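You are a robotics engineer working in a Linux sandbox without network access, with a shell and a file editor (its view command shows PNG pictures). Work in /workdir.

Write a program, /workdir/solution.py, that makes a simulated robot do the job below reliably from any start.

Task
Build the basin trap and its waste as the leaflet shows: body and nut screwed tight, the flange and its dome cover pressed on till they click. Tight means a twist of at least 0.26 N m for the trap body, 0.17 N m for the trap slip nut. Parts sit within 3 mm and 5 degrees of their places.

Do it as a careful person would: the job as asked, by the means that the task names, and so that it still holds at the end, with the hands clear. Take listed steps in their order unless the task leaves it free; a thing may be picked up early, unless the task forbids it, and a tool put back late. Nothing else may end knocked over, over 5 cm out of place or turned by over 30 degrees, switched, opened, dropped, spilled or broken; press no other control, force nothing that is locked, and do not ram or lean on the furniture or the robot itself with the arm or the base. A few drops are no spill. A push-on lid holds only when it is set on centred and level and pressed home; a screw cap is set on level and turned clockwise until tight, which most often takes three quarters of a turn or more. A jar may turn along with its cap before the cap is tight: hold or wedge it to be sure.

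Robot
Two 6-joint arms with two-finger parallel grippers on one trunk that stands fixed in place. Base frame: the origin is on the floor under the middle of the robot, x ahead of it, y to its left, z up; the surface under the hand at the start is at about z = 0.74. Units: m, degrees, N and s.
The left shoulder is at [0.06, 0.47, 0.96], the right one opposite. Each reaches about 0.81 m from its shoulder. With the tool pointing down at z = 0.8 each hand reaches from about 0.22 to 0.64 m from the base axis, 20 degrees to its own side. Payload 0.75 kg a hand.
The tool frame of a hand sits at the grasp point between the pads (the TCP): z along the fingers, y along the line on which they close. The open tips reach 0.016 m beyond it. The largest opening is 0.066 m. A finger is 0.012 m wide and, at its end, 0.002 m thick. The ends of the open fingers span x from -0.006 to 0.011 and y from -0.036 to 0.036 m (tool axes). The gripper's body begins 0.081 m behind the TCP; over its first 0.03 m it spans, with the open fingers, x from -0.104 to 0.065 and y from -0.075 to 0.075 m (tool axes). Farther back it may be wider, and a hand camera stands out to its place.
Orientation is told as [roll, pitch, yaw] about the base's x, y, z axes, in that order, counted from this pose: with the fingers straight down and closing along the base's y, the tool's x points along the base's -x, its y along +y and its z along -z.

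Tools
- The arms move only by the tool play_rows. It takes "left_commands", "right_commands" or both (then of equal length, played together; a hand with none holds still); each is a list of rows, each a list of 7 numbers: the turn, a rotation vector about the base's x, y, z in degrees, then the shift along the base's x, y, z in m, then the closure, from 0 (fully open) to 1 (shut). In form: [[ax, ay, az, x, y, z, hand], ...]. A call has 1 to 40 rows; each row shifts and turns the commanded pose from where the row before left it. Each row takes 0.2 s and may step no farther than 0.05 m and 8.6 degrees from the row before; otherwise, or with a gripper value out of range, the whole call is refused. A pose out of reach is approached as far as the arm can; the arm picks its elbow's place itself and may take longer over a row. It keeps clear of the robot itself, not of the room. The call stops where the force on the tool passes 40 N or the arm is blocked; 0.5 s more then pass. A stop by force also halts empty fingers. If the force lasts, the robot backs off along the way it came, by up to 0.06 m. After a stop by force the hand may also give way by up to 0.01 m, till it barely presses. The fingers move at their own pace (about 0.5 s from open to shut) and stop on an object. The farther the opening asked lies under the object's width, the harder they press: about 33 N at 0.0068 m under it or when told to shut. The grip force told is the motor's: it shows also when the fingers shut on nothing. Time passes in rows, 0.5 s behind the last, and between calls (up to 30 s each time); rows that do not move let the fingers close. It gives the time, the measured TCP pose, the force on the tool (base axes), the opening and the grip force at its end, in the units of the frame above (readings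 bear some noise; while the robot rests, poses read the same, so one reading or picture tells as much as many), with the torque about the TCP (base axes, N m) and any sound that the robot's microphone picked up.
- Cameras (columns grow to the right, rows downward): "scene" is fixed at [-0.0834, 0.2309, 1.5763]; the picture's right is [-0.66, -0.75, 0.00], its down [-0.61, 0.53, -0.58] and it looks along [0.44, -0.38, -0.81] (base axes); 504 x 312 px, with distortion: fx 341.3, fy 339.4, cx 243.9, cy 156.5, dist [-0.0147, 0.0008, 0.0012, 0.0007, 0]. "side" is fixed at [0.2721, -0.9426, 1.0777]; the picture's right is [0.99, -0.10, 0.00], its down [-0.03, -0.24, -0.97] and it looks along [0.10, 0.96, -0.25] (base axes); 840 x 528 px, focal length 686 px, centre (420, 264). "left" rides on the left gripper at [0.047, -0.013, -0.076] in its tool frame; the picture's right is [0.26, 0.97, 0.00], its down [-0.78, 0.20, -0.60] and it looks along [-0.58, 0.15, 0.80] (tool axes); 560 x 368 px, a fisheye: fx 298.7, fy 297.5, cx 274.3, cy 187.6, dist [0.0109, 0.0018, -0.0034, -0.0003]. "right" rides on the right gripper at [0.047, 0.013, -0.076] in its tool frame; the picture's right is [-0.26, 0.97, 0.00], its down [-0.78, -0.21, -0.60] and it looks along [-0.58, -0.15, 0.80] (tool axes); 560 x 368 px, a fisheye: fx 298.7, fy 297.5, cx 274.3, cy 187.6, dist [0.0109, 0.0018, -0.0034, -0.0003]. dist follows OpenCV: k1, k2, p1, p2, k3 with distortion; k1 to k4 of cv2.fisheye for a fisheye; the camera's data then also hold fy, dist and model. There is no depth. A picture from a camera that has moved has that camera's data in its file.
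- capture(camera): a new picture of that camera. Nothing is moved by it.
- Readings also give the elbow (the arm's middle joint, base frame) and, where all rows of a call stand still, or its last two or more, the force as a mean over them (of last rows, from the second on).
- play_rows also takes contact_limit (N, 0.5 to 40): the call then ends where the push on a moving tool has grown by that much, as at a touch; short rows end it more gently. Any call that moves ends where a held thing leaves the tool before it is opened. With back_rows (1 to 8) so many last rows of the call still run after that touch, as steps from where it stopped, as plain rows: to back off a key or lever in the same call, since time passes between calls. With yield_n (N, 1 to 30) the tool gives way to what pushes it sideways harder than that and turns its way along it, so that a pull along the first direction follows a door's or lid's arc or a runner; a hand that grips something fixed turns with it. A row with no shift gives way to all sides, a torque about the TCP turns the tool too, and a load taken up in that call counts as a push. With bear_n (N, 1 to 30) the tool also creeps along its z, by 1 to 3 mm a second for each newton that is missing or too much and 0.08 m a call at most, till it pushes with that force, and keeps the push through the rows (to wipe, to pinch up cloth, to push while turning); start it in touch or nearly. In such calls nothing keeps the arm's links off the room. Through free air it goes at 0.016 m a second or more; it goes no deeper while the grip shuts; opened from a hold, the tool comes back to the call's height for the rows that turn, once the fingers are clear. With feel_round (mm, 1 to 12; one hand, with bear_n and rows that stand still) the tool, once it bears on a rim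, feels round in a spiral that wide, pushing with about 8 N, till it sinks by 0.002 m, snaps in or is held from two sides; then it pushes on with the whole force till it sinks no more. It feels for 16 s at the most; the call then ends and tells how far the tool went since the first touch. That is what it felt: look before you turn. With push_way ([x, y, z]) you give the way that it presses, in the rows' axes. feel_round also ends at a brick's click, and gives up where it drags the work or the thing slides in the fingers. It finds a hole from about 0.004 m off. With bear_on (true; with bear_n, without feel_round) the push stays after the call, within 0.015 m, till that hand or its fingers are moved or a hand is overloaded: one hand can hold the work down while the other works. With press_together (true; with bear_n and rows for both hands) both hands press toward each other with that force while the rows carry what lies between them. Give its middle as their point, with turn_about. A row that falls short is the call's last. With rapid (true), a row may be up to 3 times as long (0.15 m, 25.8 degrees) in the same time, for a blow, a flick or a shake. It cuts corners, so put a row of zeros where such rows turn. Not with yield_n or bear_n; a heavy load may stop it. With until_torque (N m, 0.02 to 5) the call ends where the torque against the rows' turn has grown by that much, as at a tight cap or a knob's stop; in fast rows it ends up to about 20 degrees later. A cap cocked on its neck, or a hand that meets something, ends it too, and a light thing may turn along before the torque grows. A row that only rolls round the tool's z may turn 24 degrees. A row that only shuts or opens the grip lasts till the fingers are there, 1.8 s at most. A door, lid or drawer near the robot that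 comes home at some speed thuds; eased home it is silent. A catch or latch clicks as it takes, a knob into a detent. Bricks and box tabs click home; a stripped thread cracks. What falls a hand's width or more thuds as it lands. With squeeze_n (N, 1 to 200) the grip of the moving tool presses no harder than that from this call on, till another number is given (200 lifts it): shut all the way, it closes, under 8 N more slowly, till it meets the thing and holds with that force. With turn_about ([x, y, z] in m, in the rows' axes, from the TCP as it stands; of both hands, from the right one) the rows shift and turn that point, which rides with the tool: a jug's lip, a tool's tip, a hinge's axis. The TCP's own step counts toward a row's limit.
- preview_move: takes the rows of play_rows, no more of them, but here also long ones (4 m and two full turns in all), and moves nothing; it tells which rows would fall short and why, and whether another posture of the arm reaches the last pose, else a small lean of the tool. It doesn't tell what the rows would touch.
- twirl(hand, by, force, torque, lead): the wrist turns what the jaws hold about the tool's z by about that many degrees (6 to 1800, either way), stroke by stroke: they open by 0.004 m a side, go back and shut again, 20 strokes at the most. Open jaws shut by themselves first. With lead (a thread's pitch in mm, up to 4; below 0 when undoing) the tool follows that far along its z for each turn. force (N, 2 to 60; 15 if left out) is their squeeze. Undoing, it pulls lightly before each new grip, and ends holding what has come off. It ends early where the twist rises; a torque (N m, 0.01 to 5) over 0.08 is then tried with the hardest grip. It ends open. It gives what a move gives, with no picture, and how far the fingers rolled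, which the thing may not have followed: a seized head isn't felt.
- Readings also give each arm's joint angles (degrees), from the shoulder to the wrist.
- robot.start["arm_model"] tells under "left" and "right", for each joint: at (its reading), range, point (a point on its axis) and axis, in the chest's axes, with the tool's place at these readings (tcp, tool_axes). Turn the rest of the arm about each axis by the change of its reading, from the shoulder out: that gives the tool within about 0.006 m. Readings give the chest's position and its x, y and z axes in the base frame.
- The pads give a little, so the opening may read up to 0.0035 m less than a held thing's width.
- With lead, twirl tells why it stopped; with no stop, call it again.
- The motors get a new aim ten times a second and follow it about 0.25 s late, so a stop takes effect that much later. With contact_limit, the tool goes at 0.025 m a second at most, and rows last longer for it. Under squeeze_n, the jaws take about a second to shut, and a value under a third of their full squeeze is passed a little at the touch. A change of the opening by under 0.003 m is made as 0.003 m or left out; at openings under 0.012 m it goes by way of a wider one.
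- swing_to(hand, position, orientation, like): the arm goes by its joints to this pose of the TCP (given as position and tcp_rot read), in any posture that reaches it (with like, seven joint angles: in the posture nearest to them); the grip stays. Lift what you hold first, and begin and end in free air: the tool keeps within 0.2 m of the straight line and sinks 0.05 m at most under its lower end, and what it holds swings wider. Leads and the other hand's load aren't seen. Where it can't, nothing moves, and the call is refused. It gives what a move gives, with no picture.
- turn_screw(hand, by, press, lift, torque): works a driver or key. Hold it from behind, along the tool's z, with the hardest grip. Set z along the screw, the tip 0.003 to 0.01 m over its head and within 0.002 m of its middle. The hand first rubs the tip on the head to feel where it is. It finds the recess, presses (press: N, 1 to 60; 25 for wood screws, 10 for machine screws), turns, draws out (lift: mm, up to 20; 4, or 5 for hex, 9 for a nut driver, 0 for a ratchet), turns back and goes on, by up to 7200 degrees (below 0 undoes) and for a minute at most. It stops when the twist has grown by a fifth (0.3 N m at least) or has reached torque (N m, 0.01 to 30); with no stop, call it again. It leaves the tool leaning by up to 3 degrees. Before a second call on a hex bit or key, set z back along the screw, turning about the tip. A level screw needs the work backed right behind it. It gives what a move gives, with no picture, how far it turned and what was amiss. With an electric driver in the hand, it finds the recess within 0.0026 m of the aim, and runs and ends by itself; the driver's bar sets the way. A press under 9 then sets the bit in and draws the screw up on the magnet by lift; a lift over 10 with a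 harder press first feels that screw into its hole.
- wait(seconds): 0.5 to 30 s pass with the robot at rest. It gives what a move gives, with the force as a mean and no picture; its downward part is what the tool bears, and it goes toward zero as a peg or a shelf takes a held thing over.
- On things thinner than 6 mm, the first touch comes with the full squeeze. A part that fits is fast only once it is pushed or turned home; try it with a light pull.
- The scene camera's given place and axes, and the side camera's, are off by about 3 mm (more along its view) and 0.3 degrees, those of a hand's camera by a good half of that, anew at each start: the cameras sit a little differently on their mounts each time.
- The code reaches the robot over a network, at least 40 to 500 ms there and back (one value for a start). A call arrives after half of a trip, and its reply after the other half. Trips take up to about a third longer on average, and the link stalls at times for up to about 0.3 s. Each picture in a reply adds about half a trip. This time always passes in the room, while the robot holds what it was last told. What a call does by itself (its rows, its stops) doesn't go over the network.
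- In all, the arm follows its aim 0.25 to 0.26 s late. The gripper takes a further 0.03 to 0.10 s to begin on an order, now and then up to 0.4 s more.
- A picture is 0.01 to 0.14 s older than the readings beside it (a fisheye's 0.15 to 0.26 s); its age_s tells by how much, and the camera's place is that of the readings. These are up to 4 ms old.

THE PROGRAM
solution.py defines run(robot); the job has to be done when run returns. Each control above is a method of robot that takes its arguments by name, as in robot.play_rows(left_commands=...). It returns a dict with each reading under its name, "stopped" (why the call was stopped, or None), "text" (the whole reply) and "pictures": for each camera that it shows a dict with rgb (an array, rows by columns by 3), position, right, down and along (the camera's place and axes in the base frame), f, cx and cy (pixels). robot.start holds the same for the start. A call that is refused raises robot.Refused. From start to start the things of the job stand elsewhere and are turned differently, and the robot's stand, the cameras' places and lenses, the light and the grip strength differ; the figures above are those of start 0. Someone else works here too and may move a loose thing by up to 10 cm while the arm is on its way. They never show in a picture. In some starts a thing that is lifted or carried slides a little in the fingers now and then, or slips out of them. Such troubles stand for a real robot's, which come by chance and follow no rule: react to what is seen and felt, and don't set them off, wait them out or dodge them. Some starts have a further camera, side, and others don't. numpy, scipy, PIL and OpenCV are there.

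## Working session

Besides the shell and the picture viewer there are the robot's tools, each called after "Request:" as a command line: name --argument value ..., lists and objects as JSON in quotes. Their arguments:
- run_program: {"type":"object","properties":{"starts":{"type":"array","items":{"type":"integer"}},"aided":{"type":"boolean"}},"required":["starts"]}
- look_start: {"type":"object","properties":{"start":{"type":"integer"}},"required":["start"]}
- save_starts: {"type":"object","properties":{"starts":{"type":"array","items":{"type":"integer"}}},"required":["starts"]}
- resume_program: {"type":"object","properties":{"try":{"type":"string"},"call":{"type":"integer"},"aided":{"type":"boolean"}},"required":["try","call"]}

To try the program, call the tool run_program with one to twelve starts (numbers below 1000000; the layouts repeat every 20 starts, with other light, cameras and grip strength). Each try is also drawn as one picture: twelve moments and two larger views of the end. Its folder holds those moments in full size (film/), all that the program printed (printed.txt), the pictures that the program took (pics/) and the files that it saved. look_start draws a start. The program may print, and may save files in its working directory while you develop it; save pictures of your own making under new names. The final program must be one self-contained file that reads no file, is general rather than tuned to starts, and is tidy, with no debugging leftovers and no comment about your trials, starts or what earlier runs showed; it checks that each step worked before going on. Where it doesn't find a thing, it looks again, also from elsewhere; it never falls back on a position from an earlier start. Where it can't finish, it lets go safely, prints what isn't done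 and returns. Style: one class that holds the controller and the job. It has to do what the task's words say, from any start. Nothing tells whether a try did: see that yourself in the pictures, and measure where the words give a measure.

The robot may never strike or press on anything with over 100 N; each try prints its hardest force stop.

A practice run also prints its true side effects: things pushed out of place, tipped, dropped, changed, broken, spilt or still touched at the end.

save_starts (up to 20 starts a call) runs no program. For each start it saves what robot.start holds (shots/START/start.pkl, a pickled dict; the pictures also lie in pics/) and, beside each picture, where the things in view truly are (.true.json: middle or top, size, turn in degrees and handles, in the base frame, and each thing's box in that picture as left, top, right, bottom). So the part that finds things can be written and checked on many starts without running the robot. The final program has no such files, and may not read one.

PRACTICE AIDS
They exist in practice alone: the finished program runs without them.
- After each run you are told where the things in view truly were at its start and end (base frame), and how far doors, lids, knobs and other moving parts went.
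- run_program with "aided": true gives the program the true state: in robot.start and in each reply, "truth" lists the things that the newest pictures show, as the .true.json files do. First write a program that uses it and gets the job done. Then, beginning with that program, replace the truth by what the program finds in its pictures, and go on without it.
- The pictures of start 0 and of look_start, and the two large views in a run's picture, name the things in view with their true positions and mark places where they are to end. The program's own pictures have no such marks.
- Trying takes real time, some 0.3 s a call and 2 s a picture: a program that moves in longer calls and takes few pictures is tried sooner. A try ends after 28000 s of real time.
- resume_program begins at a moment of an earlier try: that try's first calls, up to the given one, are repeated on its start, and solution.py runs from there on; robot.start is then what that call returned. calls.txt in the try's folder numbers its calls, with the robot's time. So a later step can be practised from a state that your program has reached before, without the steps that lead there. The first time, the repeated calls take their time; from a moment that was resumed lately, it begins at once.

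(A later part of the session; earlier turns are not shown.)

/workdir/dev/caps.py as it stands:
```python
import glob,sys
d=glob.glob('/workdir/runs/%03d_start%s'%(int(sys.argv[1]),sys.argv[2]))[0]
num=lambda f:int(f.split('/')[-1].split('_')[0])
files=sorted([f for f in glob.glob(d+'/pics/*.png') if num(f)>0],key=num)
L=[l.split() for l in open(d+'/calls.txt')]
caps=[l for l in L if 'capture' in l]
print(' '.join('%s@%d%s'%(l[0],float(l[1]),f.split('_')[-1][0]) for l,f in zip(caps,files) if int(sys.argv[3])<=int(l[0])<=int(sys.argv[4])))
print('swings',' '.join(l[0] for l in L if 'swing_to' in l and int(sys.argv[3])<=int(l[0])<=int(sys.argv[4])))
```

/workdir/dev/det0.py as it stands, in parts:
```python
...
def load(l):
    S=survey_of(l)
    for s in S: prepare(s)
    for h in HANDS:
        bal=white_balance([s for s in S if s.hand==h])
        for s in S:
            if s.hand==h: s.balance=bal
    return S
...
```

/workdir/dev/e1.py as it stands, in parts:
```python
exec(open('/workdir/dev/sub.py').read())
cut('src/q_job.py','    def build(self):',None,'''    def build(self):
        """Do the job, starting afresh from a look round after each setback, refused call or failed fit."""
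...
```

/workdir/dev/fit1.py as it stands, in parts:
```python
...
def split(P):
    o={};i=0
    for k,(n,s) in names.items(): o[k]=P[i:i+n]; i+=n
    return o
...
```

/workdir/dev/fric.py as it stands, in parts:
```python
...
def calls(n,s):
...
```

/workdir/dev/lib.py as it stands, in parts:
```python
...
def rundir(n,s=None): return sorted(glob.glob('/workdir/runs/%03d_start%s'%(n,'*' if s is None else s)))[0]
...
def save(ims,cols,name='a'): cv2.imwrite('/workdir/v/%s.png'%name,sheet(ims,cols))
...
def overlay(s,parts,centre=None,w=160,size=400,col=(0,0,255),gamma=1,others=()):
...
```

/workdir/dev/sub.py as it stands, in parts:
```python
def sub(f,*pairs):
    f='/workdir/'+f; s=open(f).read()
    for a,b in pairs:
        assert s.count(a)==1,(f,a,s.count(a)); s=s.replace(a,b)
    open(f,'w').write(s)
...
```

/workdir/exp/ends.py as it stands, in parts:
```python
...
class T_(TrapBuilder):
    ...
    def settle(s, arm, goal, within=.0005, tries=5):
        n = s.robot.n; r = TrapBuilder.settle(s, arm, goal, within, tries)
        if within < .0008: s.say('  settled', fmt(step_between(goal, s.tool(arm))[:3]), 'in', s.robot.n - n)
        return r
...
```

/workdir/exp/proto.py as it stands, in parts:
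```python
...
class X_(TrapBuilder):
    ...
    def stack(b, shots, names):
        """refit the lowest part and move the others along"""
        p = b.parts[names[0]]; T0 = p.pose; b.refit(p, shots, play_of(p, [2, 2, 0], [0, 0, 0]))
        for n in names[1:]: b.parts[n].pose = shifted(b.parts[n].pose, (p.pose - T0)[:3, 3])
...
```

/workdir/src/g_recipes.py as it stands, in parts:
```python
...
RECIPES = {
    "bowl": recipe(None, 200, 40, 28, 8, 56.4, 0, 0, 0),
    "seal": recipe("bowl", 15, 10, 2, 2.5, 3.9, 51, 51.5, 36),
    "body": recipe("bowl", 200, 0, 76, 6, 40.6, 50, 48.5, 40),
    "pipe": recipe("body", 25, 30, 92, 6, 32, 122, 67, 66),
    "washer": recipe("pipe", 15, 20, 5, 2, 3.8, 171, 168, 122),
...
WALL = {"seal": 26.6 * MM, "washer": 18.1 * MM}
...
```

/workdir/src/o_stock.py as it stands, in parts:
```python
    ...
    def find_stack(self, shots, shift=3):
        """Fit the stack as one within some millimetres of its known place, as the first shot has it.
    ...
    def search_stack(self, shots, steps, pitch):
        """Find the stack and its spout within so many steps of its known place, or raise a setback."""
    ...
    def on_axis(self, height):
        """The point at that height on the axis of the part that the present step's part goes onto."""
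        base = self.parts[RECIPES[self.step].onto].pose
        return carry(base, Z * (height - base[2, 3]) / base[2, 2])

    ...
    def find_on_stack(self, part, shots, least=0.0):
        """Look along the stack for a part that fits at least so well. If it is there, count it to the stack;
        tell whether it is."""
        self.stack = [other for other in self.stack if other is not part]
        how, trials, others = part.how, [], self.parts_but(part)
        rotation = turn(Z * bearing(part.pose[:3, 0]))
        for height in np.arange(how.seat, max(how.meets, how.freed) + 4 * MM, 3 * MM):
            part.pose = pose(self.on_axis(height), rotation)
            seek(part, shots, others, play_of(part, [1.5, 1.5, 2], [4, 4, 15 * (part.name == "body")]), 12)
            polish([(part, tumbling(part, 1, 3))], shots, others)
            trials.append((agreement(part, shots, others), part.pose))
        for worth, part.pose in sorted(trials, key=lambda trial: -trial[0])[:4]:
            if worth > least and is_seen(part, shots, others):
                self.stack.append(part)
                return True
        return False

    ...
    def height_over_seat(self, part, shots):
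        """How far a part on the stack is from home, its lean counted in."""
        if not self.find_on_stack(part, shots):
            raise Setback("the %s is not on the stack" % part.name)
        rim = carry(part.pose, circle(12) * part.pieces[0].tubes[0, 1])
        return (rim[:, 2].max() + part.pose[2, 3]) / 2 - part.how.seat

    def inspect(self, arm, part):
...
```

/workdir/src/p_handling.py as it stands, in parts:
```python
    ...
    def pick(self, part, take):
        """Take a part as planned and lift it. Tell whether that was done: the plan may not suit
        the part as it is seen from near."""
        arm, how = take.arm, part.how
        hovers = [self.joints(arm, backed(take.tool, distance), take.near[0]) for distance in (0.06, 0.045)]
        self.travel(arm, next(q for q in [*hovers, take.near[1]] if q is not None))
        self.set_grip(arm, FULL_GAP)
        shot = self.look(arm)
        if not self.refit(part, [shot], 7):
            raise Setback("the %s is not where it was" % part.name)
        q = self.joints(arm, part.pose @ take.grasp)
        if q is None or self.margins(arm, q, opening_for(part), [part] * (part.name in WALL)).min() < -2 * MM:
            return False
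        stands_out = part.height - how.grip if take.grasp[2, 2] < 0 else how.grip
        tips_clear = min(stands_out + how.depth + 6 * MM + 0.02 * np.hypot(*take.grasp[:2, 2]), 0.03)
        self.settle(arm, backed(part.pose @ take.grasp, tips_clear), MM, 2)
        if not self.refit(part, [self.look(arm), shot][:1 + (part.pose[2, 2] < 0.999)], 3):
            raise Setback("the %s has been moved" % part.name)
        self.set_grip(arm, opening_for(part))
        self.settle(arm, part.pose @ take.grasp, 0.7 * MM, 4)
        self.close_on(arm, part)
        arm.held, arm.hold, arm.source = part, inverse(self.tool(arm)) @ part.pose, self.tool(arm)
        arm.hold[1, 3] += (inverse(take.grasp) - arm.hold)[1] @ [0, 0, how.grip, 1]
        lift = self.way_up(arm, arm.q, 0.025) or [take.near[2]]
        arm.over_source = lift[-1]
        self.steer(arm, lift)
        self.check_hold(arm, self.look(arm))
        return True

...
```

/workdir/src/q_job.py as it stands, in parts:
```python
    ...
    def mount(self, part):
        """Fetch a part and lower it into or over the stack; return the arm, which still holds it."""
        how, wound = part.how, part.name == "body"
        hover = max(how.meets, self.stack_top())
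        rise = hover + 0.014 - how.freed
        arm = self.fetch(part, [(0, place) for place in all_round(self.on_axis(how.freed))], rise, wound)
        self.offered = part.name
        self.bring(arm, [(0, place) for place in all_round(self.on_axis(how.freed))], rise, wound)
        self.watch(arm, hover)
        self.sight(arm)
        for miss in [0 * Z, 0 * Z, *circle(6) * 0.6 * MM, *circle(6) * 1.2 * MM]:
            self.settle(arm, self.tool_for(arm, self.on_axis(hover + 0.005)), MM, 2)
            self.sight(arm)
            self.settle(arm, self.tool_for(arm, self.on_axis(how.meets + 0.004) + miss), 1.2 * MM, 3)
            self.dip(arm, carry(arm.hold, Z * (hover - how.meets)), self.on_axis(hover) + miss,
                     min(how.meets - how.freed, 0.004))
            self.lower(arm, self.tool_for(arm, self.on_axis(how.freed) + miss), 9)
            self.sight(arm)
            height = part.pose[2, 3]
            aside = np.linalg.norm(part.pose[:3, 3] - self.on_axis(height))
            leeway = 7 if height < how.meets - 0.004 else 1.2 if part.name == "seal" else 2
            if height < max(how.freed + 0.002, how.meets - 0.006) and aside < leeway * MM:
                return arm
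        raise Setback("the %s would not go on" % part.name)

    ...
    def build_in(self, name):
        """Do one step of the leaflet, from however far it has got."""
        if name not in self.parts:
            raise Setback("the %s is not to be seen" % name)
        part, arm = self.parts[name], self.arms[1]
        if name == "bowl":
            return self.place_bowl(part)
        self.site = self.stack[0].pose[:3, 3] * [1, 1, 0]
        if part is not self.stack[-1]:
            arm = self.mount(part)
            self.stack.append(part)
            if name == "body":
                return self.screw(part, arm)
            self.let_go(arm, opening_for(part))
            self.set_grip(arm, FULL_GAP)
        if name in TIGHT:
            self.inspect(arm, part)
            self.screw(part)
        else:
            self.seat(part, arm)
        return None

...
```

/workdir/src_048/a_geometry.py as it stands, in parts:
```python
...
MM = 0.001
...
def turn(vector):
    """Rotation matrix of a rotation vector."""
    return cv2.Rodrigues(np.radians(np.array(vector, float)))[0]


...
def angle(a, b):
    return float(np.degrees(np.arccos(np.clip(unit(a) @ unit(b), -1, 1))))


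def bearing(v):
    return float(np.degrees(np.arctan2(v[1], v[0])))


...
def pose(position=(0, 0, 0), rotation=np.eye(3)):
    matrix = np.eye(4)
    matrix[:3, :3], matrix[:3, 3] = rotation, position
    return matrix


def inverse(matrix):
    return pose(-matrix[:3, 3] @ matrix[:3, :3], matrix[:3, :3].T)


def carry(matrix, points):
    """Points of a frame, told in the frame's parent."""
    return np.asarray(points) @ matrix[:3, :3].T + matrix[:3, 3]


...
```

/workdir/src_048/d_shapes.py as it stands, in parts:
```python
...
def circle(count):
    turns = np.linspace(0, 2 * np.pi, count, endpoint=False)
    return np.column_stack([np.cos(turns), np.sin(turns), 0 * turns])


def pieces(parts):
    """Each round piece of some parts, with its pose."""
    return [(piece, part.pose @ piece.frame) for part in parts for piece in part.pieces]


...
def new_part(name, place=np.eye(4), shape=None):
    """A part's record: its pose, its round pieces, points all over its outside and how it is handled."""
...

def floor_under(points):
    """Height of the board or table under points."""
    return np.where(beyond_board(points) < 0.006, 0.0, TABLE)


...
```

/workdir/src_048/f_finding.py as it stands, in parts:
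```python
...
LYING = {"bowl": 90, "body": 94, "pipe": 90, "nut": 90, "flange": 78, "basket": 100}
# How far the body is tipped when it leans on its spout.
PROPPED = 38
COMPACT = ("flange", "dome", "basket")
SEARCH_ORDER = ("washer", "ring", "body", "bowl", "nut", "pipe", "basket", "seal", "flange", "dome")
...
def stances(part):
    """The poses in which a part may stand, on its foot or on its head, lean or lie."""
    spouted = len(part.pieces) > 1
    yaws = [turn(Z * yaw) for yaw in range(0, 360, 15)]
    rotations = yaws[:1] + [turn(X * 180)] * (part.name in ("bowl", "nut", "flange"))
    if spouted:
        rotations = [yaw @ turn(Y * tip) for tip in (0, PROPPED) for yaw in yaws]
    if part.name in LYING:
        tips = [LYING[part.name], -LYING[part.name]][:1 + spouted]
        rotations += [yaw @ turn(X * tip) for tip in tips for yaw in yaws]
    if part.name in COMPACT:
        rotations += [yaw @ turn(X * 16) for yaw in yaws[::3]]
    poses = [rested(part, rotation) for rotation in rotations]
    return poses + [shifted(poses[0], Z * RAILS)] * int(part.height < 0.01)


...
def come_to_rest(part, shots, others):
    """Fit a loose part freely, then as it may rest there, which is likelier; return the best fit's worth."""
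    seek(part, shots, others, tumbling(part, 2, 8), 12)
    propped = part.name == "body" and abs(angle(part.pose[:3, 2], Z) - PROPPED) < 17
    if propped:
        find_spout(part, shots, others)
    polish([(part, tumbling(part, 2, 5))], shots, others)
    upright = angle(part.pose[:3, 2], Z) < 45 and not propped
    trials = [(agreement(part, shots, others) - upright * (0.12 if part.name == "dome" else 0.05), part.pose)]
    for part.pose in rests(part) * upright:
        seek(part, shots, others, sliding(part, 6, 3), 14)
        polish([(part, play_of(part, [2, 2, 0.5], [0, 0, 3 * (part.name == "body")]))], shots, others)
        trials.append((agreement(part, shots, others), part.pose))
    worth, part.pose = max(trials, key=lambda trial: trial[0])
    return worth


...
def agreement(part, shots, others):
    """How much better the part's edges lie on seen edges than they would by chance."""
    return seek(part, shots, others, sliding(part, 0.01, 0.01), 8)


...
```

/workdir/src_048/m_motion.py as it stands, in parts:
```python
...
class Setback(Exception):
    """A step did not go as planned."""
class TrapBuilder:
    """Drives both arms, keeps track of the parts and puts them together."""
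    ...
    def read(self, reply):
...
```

```bash
cd /workdir && python - <<'EOF'
import re,glob,numpy as np
res={}
for f in sorted(glob.glob('runs/04[0-6]_*/printed.txt')):
    step=None; low=False
    for l in open(f):
        m=re.search(r'=== STEP (\w+)',l)
        if m: step=m.group(1); low=False
        if 'lowered' in l: low=True
        m=re.search(r'sight: off axis \[(.*?), (.*?)\] z ([\d.]+) tilt \[\s*(\S+)\s+(\S+?)\s*\]',l)
        if m and low:
            x,y,z,a,b=map(float,m.groups()); low=False; res.setdefault(step,[]).append('%.1f+%.1f'%(z,np.hypot(a,b)*np.pi/180*dict(seal=28,body=29,pipe=16,washer=19,ring=20,nut=25,flange=19,basket=13,dome=26)[step]/2))
for k in ('seal','body','nut','dome'): print(k,' '.join(res[k]))
EOF
```

```text
seal 52.7+0.2 50.0+0.2 51.5+0.3 50.7+0.3 51.6+0.1 52.3+0.3 49.5+0.1 52.9+0.1 51.0+0.2 51.3+0.2 50.7+0.2 51.7+0.0 57.3+0.4 56.8+0.1 53.5+0.2 51.9+0.2 52.0+0.5 52.6+0.3 50.4+0.1 52.9+0.4 51.6+0.3 51.6+0.5 50.7+0.2 50.1+0.4 50.8+0.1 53.3+0.3 51.5+0.1 52.1+0.3
body 64.0+0.1 49.1+0.1 72.0+0.2 49.3+0.1 49.0+0.1 65.4+0.8 49.6+0.2 49.6+0.1 49.6+0.1 69.4+0.2 49.1+0.0 66.4+0.1 49.2+0.1 65.0+0.0 49.2+0.1 66.3+0.2 49.2+0.1 66.7+0.1 49.1+0.2 68.8+0.1 49.0+0.1 68.3+0.1 49.2+0.2 65.1+0.1 49.5+0.1 64.0+0.1 48.9+0.1 64.3+0.5 49.1+0.1 64.8+0.1 48.9+0.0 64.1+0.1 49.2+0.0 49.3+0.3 48.8+0.1 66.8+0.0 48.8+0.1 67.1+0.1 49.3+0.2 63.8+0.1 48.9+0.1 61.8+0.1 49.1+0.1 65.6+0.0 49.1+0.3 64.8+0.1 49.1+0.2
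nut 139.8+0.2 135.6+1.1 150.8+0.3 141.9+0.1 141.2+0.2 137.3+1.0 150.7+0.2 141.8+0.2 141.6+0.2 141.1+0.4 141.1+0.0 138.7+0.4 151.2+0.1 141.5+0.1 151.1+0.0 142.1+0.1 142.4+0.2 138.5+0.6 150.3+0.4 140.9+0.2 142.2+0.1 138.9+0.0 139.9+0.2 141.5+0.0 142.5+0.3 142.3+0.2 138.6+0.3
dome 208.5+0.3 210.0+0.1 208.6+0.1 209.1+0.2 209.6+0.1 209.1+0.2 209.7+0.3 209.1+0.1 209.3+0.2 209.5+0.2 210.0+0.6 209.8+0.1 209.8+0.3 209.0+0.2 209.7+0.1 210.1+0.2 210.2+0.6
```

```bash
cd /workdir && python - <<'EOF'
exec(open('dev/sub.py').read())
sub('src/d_shapes.py',
('''def floor_under(points):''','''def highest_foot(part):
    """Height of the highest point of a part's foot."""
    return part.pose[2, 3] + part.pieces[0].tubes[0, 1] * np.hypot(*part.pose[:2, 2])


def floor_under(points):'''))
sub('src/o_stock.py',
('''        """Look along the stack for a part that fits at least so well. If it is there, count it to the stack;
        tell whether it is."""
''','''        """Look along the stack for a part that fits at least so well; tell whether it is there. It then counts
        to the stack, but for a washer that hangs askew from the pipe's rim: a push might throw that off."""
'''),
('''        rotation = turn(Z * bearing(part.pose[:3, 0]))
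        for height in np.arange(how.seat, max(how.meets, how.freed) + 4 * MM, 3 * MM):
            part.pose = pose(self.on_axis(height), rotation)
''','''        level = [pose(self.on_axis(height), turn(Z * bearing(part.pose[:3, 0])))
                 for height in np.arange(how.seat, max(how.meets, how.freed) + 4 * MM, 3 * MM)]
        askew = [pose(self.on_axis(how.meets - 0.004), turn(spoke * tip)) for spoke in circle(16) for tip in (15, 25, 35)]
        for part.pose in level + askew * (part.name == "washer"):
'''),
('''                self.stack.append(part)
                return True
''','''                hangs = angle(part.pose[:3, 2], Z) > 18 and highest_foot(part) > how.meets
                self.stack += [part] * int(not hangs)
                return True
'''),
('''        if not self.find_on_stack(part, shots):
            raise Setback("the %s is not on the stack" % part.name)
        rim = carry(part.pose, circle(12) * part.pieces[0].tubes[0, 1])
        return (rim[:, 2].max() + part.pose[2, 3]) / 2 - part.how.seat
''','''        if not self.find_on_stack(part, shots) or part is not self.stack[-1]:
            raise Setback("the %s does not sit on the stack" % part.name)
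        return (highest_foot(part) + part.pose[2, 3]) / 2 - part.how.seat
'''))
sub('src/q_job.py',
('''            if height < max(how.freed + 0.002, how.meets - 0.006) and aside < leeway * MM:
''','''            hooked = part.name != "washer" or highest_foot(part) < how.meets - 0.3 * MM
            if height < max(how.freed + 0.002, how.meets - 0.006) and aside < leeway * MM and hooked:
'''))
sub('src/p_handling.py',
('''        self.settle(arm, part.pose @ take.grasp, 0.7 * MM, 4)
''','''        self.settle(arm, part.pose @ take.grasp, *((0.55 * MM, 9) if part.name in WALL else (0.7 * MM, 4)))
'''))
EOF
cat > dev/t232c.py <<'EOF'
exec(open('/workdir/dev/replay.py').read())
S,V=pickle.load(open('/tmp/s232.pkl','rb')); b=TrapBuilder.__new__(TrapBuilder); vars(b).update(V)
print(sorted(S))
B=inverse(pose([.394,-.14,.748],turn(Z*(-90+90)))); c=carry(B,[.283,-.069,.748])
b.done=['bowl','seal','body','pipe']; b.step='washer'
b.stack=[new_part(n,pose(c*[1,1,0]+Z*RECIPES[n].seat,turn(Z*-40))) for n in b.done]; b.parts={p.name:p for p in b.stack}
b.search_stack([S[640],S[642],S[662]],1,.006)
d=rundir(49,232); num=lambda f:int(f.split('/')[-1].split('_')[0])
files=sorted([f for f in glob.glob(d+'/pics/*.png') if num(f)>0],key=num); calls=[int(l.split()[0]) for l in open(d+'/calls.txt') if 'capture' in l]
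N={c:num(f) for c,f in zip(calls,files)}; ims=[]
for pair in ((631,633),(660,662),(687,689),(734,738)):
    if any(N[c] not in S for c in pair): continue
    shots=[S[N[c]] for c in pair]; part=b.parts['washer']=new_part('washer',pose(b.on_axis(.168))); b.stack=b.stack[:4]
    b.find_stack(shots); t=time.time(); r=b.find_on_stack(part,shots); p=part
    print(pair,r,len(b.stack),'off',((p.pose[:2,3]-b.on_axis(p.pose[2,3])[:2])*1e3).round(1),'z %.1f'%(p.pose[2,3]*1e3),'tilt',np.degrees(np.arcsin(p.pose[:2,2])).round(1),'high %.1f'%(highest_foot(p)*1e3),'agree',[round(agreement(p,[s],b.stack[:4]),2) for s in shots],'t %.1f'%(time.time()-t))
    ims+=[overlay(s,[p,*b.stack[:4]],carry(p.pose,Z*.0),130,400) for s in shots]
save(ims[0::2]+ims[1::2],len(ims)//2)
EOF
OMP_NUM_THREADS=1 python dev/t232c.py
```

```text
[634, 635, 640, 642, 648, 651, 658, 662, 663, 664, 667, 668, 683, 684, 689, 691, 697, 719, 721, 727, 747, 749, 763, 765, 767, 769, 772, 774, 778, 780, 782, 784, 786, 788]
(631, 633) True 4 off [0.1 0.2] z 165.4 tilt [-23.6  10.4] high 173.9 agree [np.float64(0.23), np.float64(0.2)] t 1.8
(660, 662) True 4 off [-0.7  0.3] z 165.2 tilt [-30.8  11.5] high 175.8 agree [np.float64(0.23), np.float64(0.17)] t 1.8
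(687, 689) True 4 off [-1.5  0.1] z 165.9 tilt [-33.3   3. ] high 176.5 agree [np.float64(0.19), np.float64(0.17)] t 1.8
```

View /workdir/v/a.png

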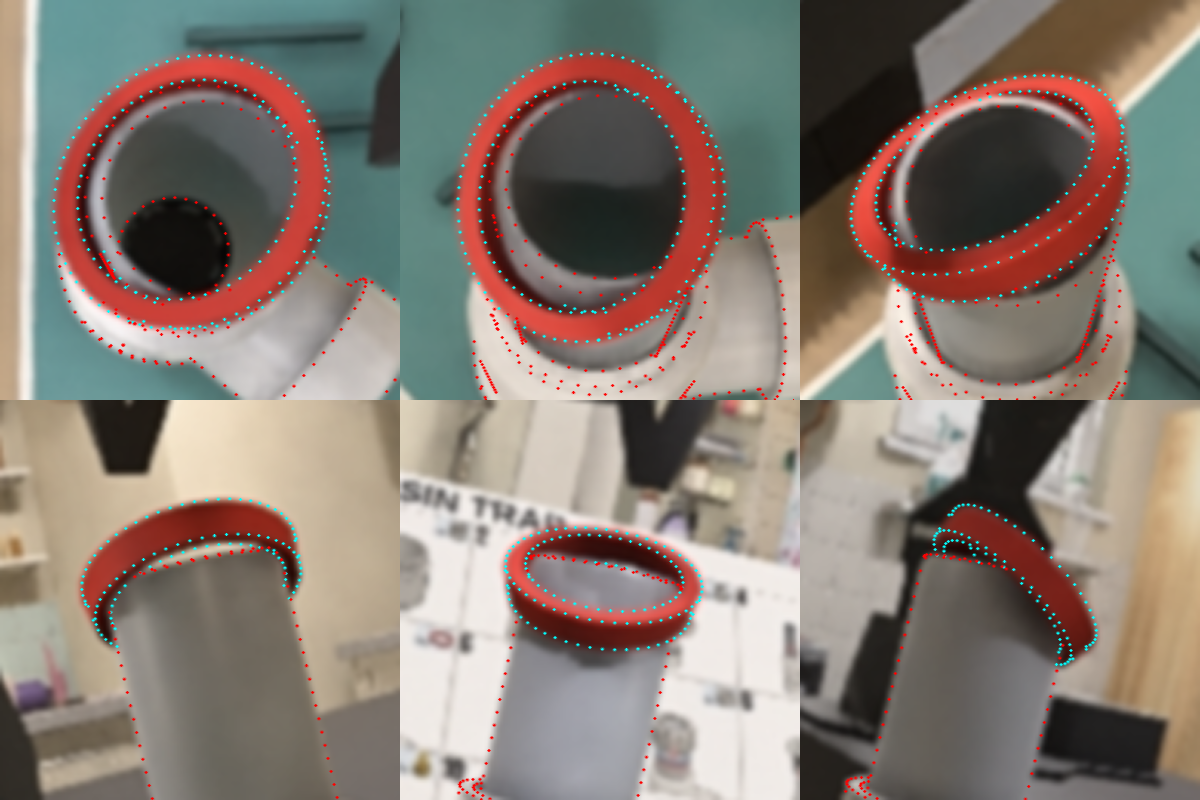

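```bash
cd /workdir && python - <<'EOF'
exec(open('dev/sub.py').read())
sub('src/f_finding.py',
('''# How far the body is tipped when it leans on its spout.
PROPPED = 38
''','''# How far the body is tipped toward its spout when that props it up by the foot, bears it alone,
# or props it up by the neck.
PROPPED = (38, 90, 152)
'''),
('''for tip in (0, PROPPED) for yaw in yaws]''','''for tip in (0, *PROPPED, 180) for yaw in yaws]'''),
('''abs(angle(part.pose[:3, 2], Z) - PROPPED) < 17''','''abs(angle(part.pose[:3, 2], Z) - PROPPED[0]) < 17'''))
EOF
cat dev/stock.py dev/stock_fl.py; ls v/stock | tr '\n' ' '; python dev/caps.py 49 224 200 300; python dev/caps.py 49 232 630 640
```

```text
"""python dev/stock.py PATTERN [verbose parts]: re-stock cases against the truth"""
exec(open('/workdir/dev/lib.py').read())
import os
def case(f):
    ck,raw=pickle.load(open(f,'rb')); B=builder_of(ck); S=[]
    for d in raw:
        sh=SimpleNamespace(**d); sh.image=cv2.GaussianBlur(cv2.imdecode(sh.image,1).astype(np.float32),(0,0),.7); prepare(sh); S.append(sh)
    if B.leaflet is None:
        for h in HANDS:
            bal=white_balance([s for s in S if s.hand==h][:6])
            for sh in S:
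                if sh.hand==h: sh.balance=bal
        B.leaflet=find_leaflet(S)
    for arm in B.arms: arm.held=None
    if B.stack:
        B.stack=[p for p in B.stack if p.name in B.done]
        foot=centre_of(S[-1].truth,'bowl')*[1,1,0]; B.stack[0].pose[:3,3]=foot; B.square_up()
    return B,S
def judge(B,S):
    tr=S[-1].truth; out=[]
    for n in RECIPES:
        if n in B.done: continue
        c=centre_of(tr,n); on=B.stack and np.hypot(*(c-B.stack[0].pose[:3,3])[:2])<.02
        p=B.parts.get(n)
        if p is None:
            if not on: out.append('**%s missing %s'%(n,(c*1e3).round()))
            continue
        e=np.linalg.norm(carry(p.pose,[.013*(n=='body'),0,p.height/2])-c)*1e3; tl=angle(p.pose[:3,2],Z)
        bad=e>5 or (abs(tl-tr[n]['tilt'])>8 and n!='pipe')
        if bad or p.worth<.18: out.append('%s%s %.2f e%.0f %d/%d%s'%('**'*bool(bad),n,p.worth,e,tl,tr[n]['tilt'],' (on stack)'*bool(on)))
    return out
if __name__=='__main__':
    for f in sorted(glob.glob('/workdir/v/stock/'+sys.argv[1]+'.pkl')):
        t=time.time(); B,S=case(f)
        if os.environ.get('FORGET'): B.known={}
        d=B.find_loose_parts(S)
        print(os.path.basename(f)[:-4],len(S),'done',len(B.done),'doubts',len(d),' | '.join(judge(B,S)),'t%d'%(time.time()-t),flush=True)
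import sys
A_=sys.argv; sys.argv=sys.argv[:1]
exec(open('/workdir/dev/stock.py').read().split("if __name__")[0])
if A_[1]=='old': SHAPES['flange']=[lathe([(16.3, 18.8, 0, 18), (13.7, 20, 18, 43), (15.9, 29.2, 43, 46)],[(28.4, 45.9), (16, 46), (13.7, 43.2), (29, 43.2), (13.7, 18), (20.2, 18.3), (18.8, 0),(16.3, 0)])]
for f in sorted(glob.glob('/workdir/v/stock/*_0.pkl')):
    t=time.time(); B,S=case(f); B.known={}
    d=B.find_loose_parts(S); tr=S[-1].truth; p=B.parts.get('flange')
    e=np.linalg.norm(middle_of(p)-centre_of(tr,'flange'))*1e3 if p else -1
    print(os.path.basename(f)[:-4],'flange %.2f e%.1f tilt %d/%d'%(p.worth if p else 0,e,angle(p.pose[:3,2],Z) if p else -1,tr['flange']['tilt']),'| doubts',len(d),' | '.join(judge(B,S)),'t%d'%(time.time()-t),flush=True)
36_42_0.pkl 36_42_1.pkl 36_42_2.pkl 36_42_3.pkl 36_42_4.pkl 36_44_0.pkl 36_45_0.pkl 36_45_1.pkl 36_45_2.pkl 36_45_3.pkl 36_45_4.pkl 36_45_5.pkl 36_45_6.pkl 36_49_0.pkl 36_49_1.pkl 36_49_2.pkl 36_49_3.pkl 36_49_4.pkl 36_49_5.pkl 36_49_6.pkl 36_54_0.pkl 36_54_1.pkl 36_54_2.pkl 36_54_3.pkl 36_54_4.pkl 36_60_0.pkl 36_60_1.pkl 37_45_4.pkl 37_45_6.pkl 38_45_1.pkl 38_45_2.pkl 40_43_0.pkl 40_46_0.pkl 40_48_0.pkl 40_49_0.pkl 40_52_0.pkl 40_55_0.pkl 40_61_0.pkl 40_64_0.pkl 41_43_0.pkl 41_43_1.pkl 41_43_2.pkl 41_43_3.pkl 41_43_4.pkl 41_43_5.pkl 41_46_0.pkl 41_46_1.pkl 41_46_2.pkl 41_48_0.pkl 41_48_1.pkl 41_48_2.pkl 41_48_3.pkl 41_49_0.pkl 41_49_1.pkl 41_49_2.pkl 41_52_0.pkl 41_55_0.pkl 41_55_1.pkl 41_55_2.pkl 41_55_3.pkl 41_55_4.pkl 41_55_5.pkl 41_55_6.pkl 41_61_0.pkl 41_61_1.pkl 41_61_2.pkl 41_61_3.pkl 41_61_4.pkl 41_61_5.pkl 41_61_6.pkl 41_64_0.pkl 41_64_1.pkl 41_64_2.pkl 209@484r 214@496r 217@502r 225@519l 227@525l 229@530l 231@537l 233@545l 235@549l 239@560r 241@565r 243@570r 245@576r 247@583r 249@586r 253@607r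 255@612r 257@617r 259@622r 263@645r 272@665l 274@669l 276@674l 278@680l 280@687l 282@691l 286@702r 288@709r 290@715r 292@722r 294@729r 296@732r 300@752r
swings 211 237 251 270 284 298
631@1333l 633@1336r 639@1356r
swings 635 637
```

```bash
cd /workdir && wc -l src/*.py && ls dev exp && cat build.py
```

```text
   177 src/a_geometry.py
    73 src/b_pictures.py
    77 src/c_calibration.py
   207 src/d_shapes.py
    99 src/e_fitting.py
   250 src/f_finding.py
    77 src/g_recipes.py
   228 src/m_motion.py
   141 src/n_planning.py
   216 src/o_stock.py
   183 src/p_handling.py
   357 src/q_job.py
     6 src/z_run.py
  2091 total
dev:
aims.py
base0.py
br.py
calls.py
cam0.py
caps.py
col.py
cover.py
crops.py
det0.py
det1.py
det2.py
det3.py
det4.py
det5.py
det6.py
det7.py
det8.py
div.py
drift.py
dry.py
e1.py
ends1.py
ends2.py
fit0.py
fit1.py
fric.py
fric2.py
harness.py
k2.py
kin0.py
layouts.py
ledge.py
lib.py
lint.py
loc0.py
lp.py
ls.py
ly.py
meas.py
mkck.py
mkstock.py
picsheet.py
plot.py
pp.py
prof.py
replay.py
rows.py
s1.py
s2.py
s3.py
s4.py
shape.py
show.py
show.sh
sights.py
sights2.py
sights3.py
sights4.py
slack.py
smoke.py
spots.py
spots2.py
spots3.py
stiff.py
stock.py
stock_fl.py
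stockv.py
sub.py
surv.py
t052.py
t117.py
t205.py
t205b.py
t232.py
t232b.py
t232c.py
t76.py
t80.py
t_cal.py
t_ck.py
t_ck2.py
t_dry.py
t_l8.py
t_pipe.py
t_pipe2.py
t_pipe3.py
t_wash.py
tq.py
upt.py
v1.py
view.py
views.py
zoom.py

exp:
drop.py
e1.py
e10.py
e2.py
e3.py
e4.py
e5.py
e6.py
e7.py
e8.py
e9.py
ends.py
job.py
job2.py
proto.py
pull.py
t1.py
"""python build.py [exp.py [checkpoint.pkl]] -> solution.py"""
import sys,glob,base64,zlib
src=''.join(open(f).read() for f in sorted(glob.glob('/workdir/src/*.py')) if len(sys.argv)==1 or 'z_run' not in f)
if len(sys.argv)>1:
    ck=repr(base64.b85encode(zlib.compress(open(sys.argv[2],'rb').read()))) if len(sys.argv)>2 else 'None'
    src+=open('/workdir/dev/harness.py').read()+'\nCHECKPOINT = '+ck+'\n'+open('/workdir/exp/proto.py').read()*('X_' in open(sys.argv[1]).read())+open(sys.argv[1]).read()
compile(src,'solution.py','exec'); open('/workdir/solution.py','w').write(src); print(len(src.split('\n')),'lines')
```

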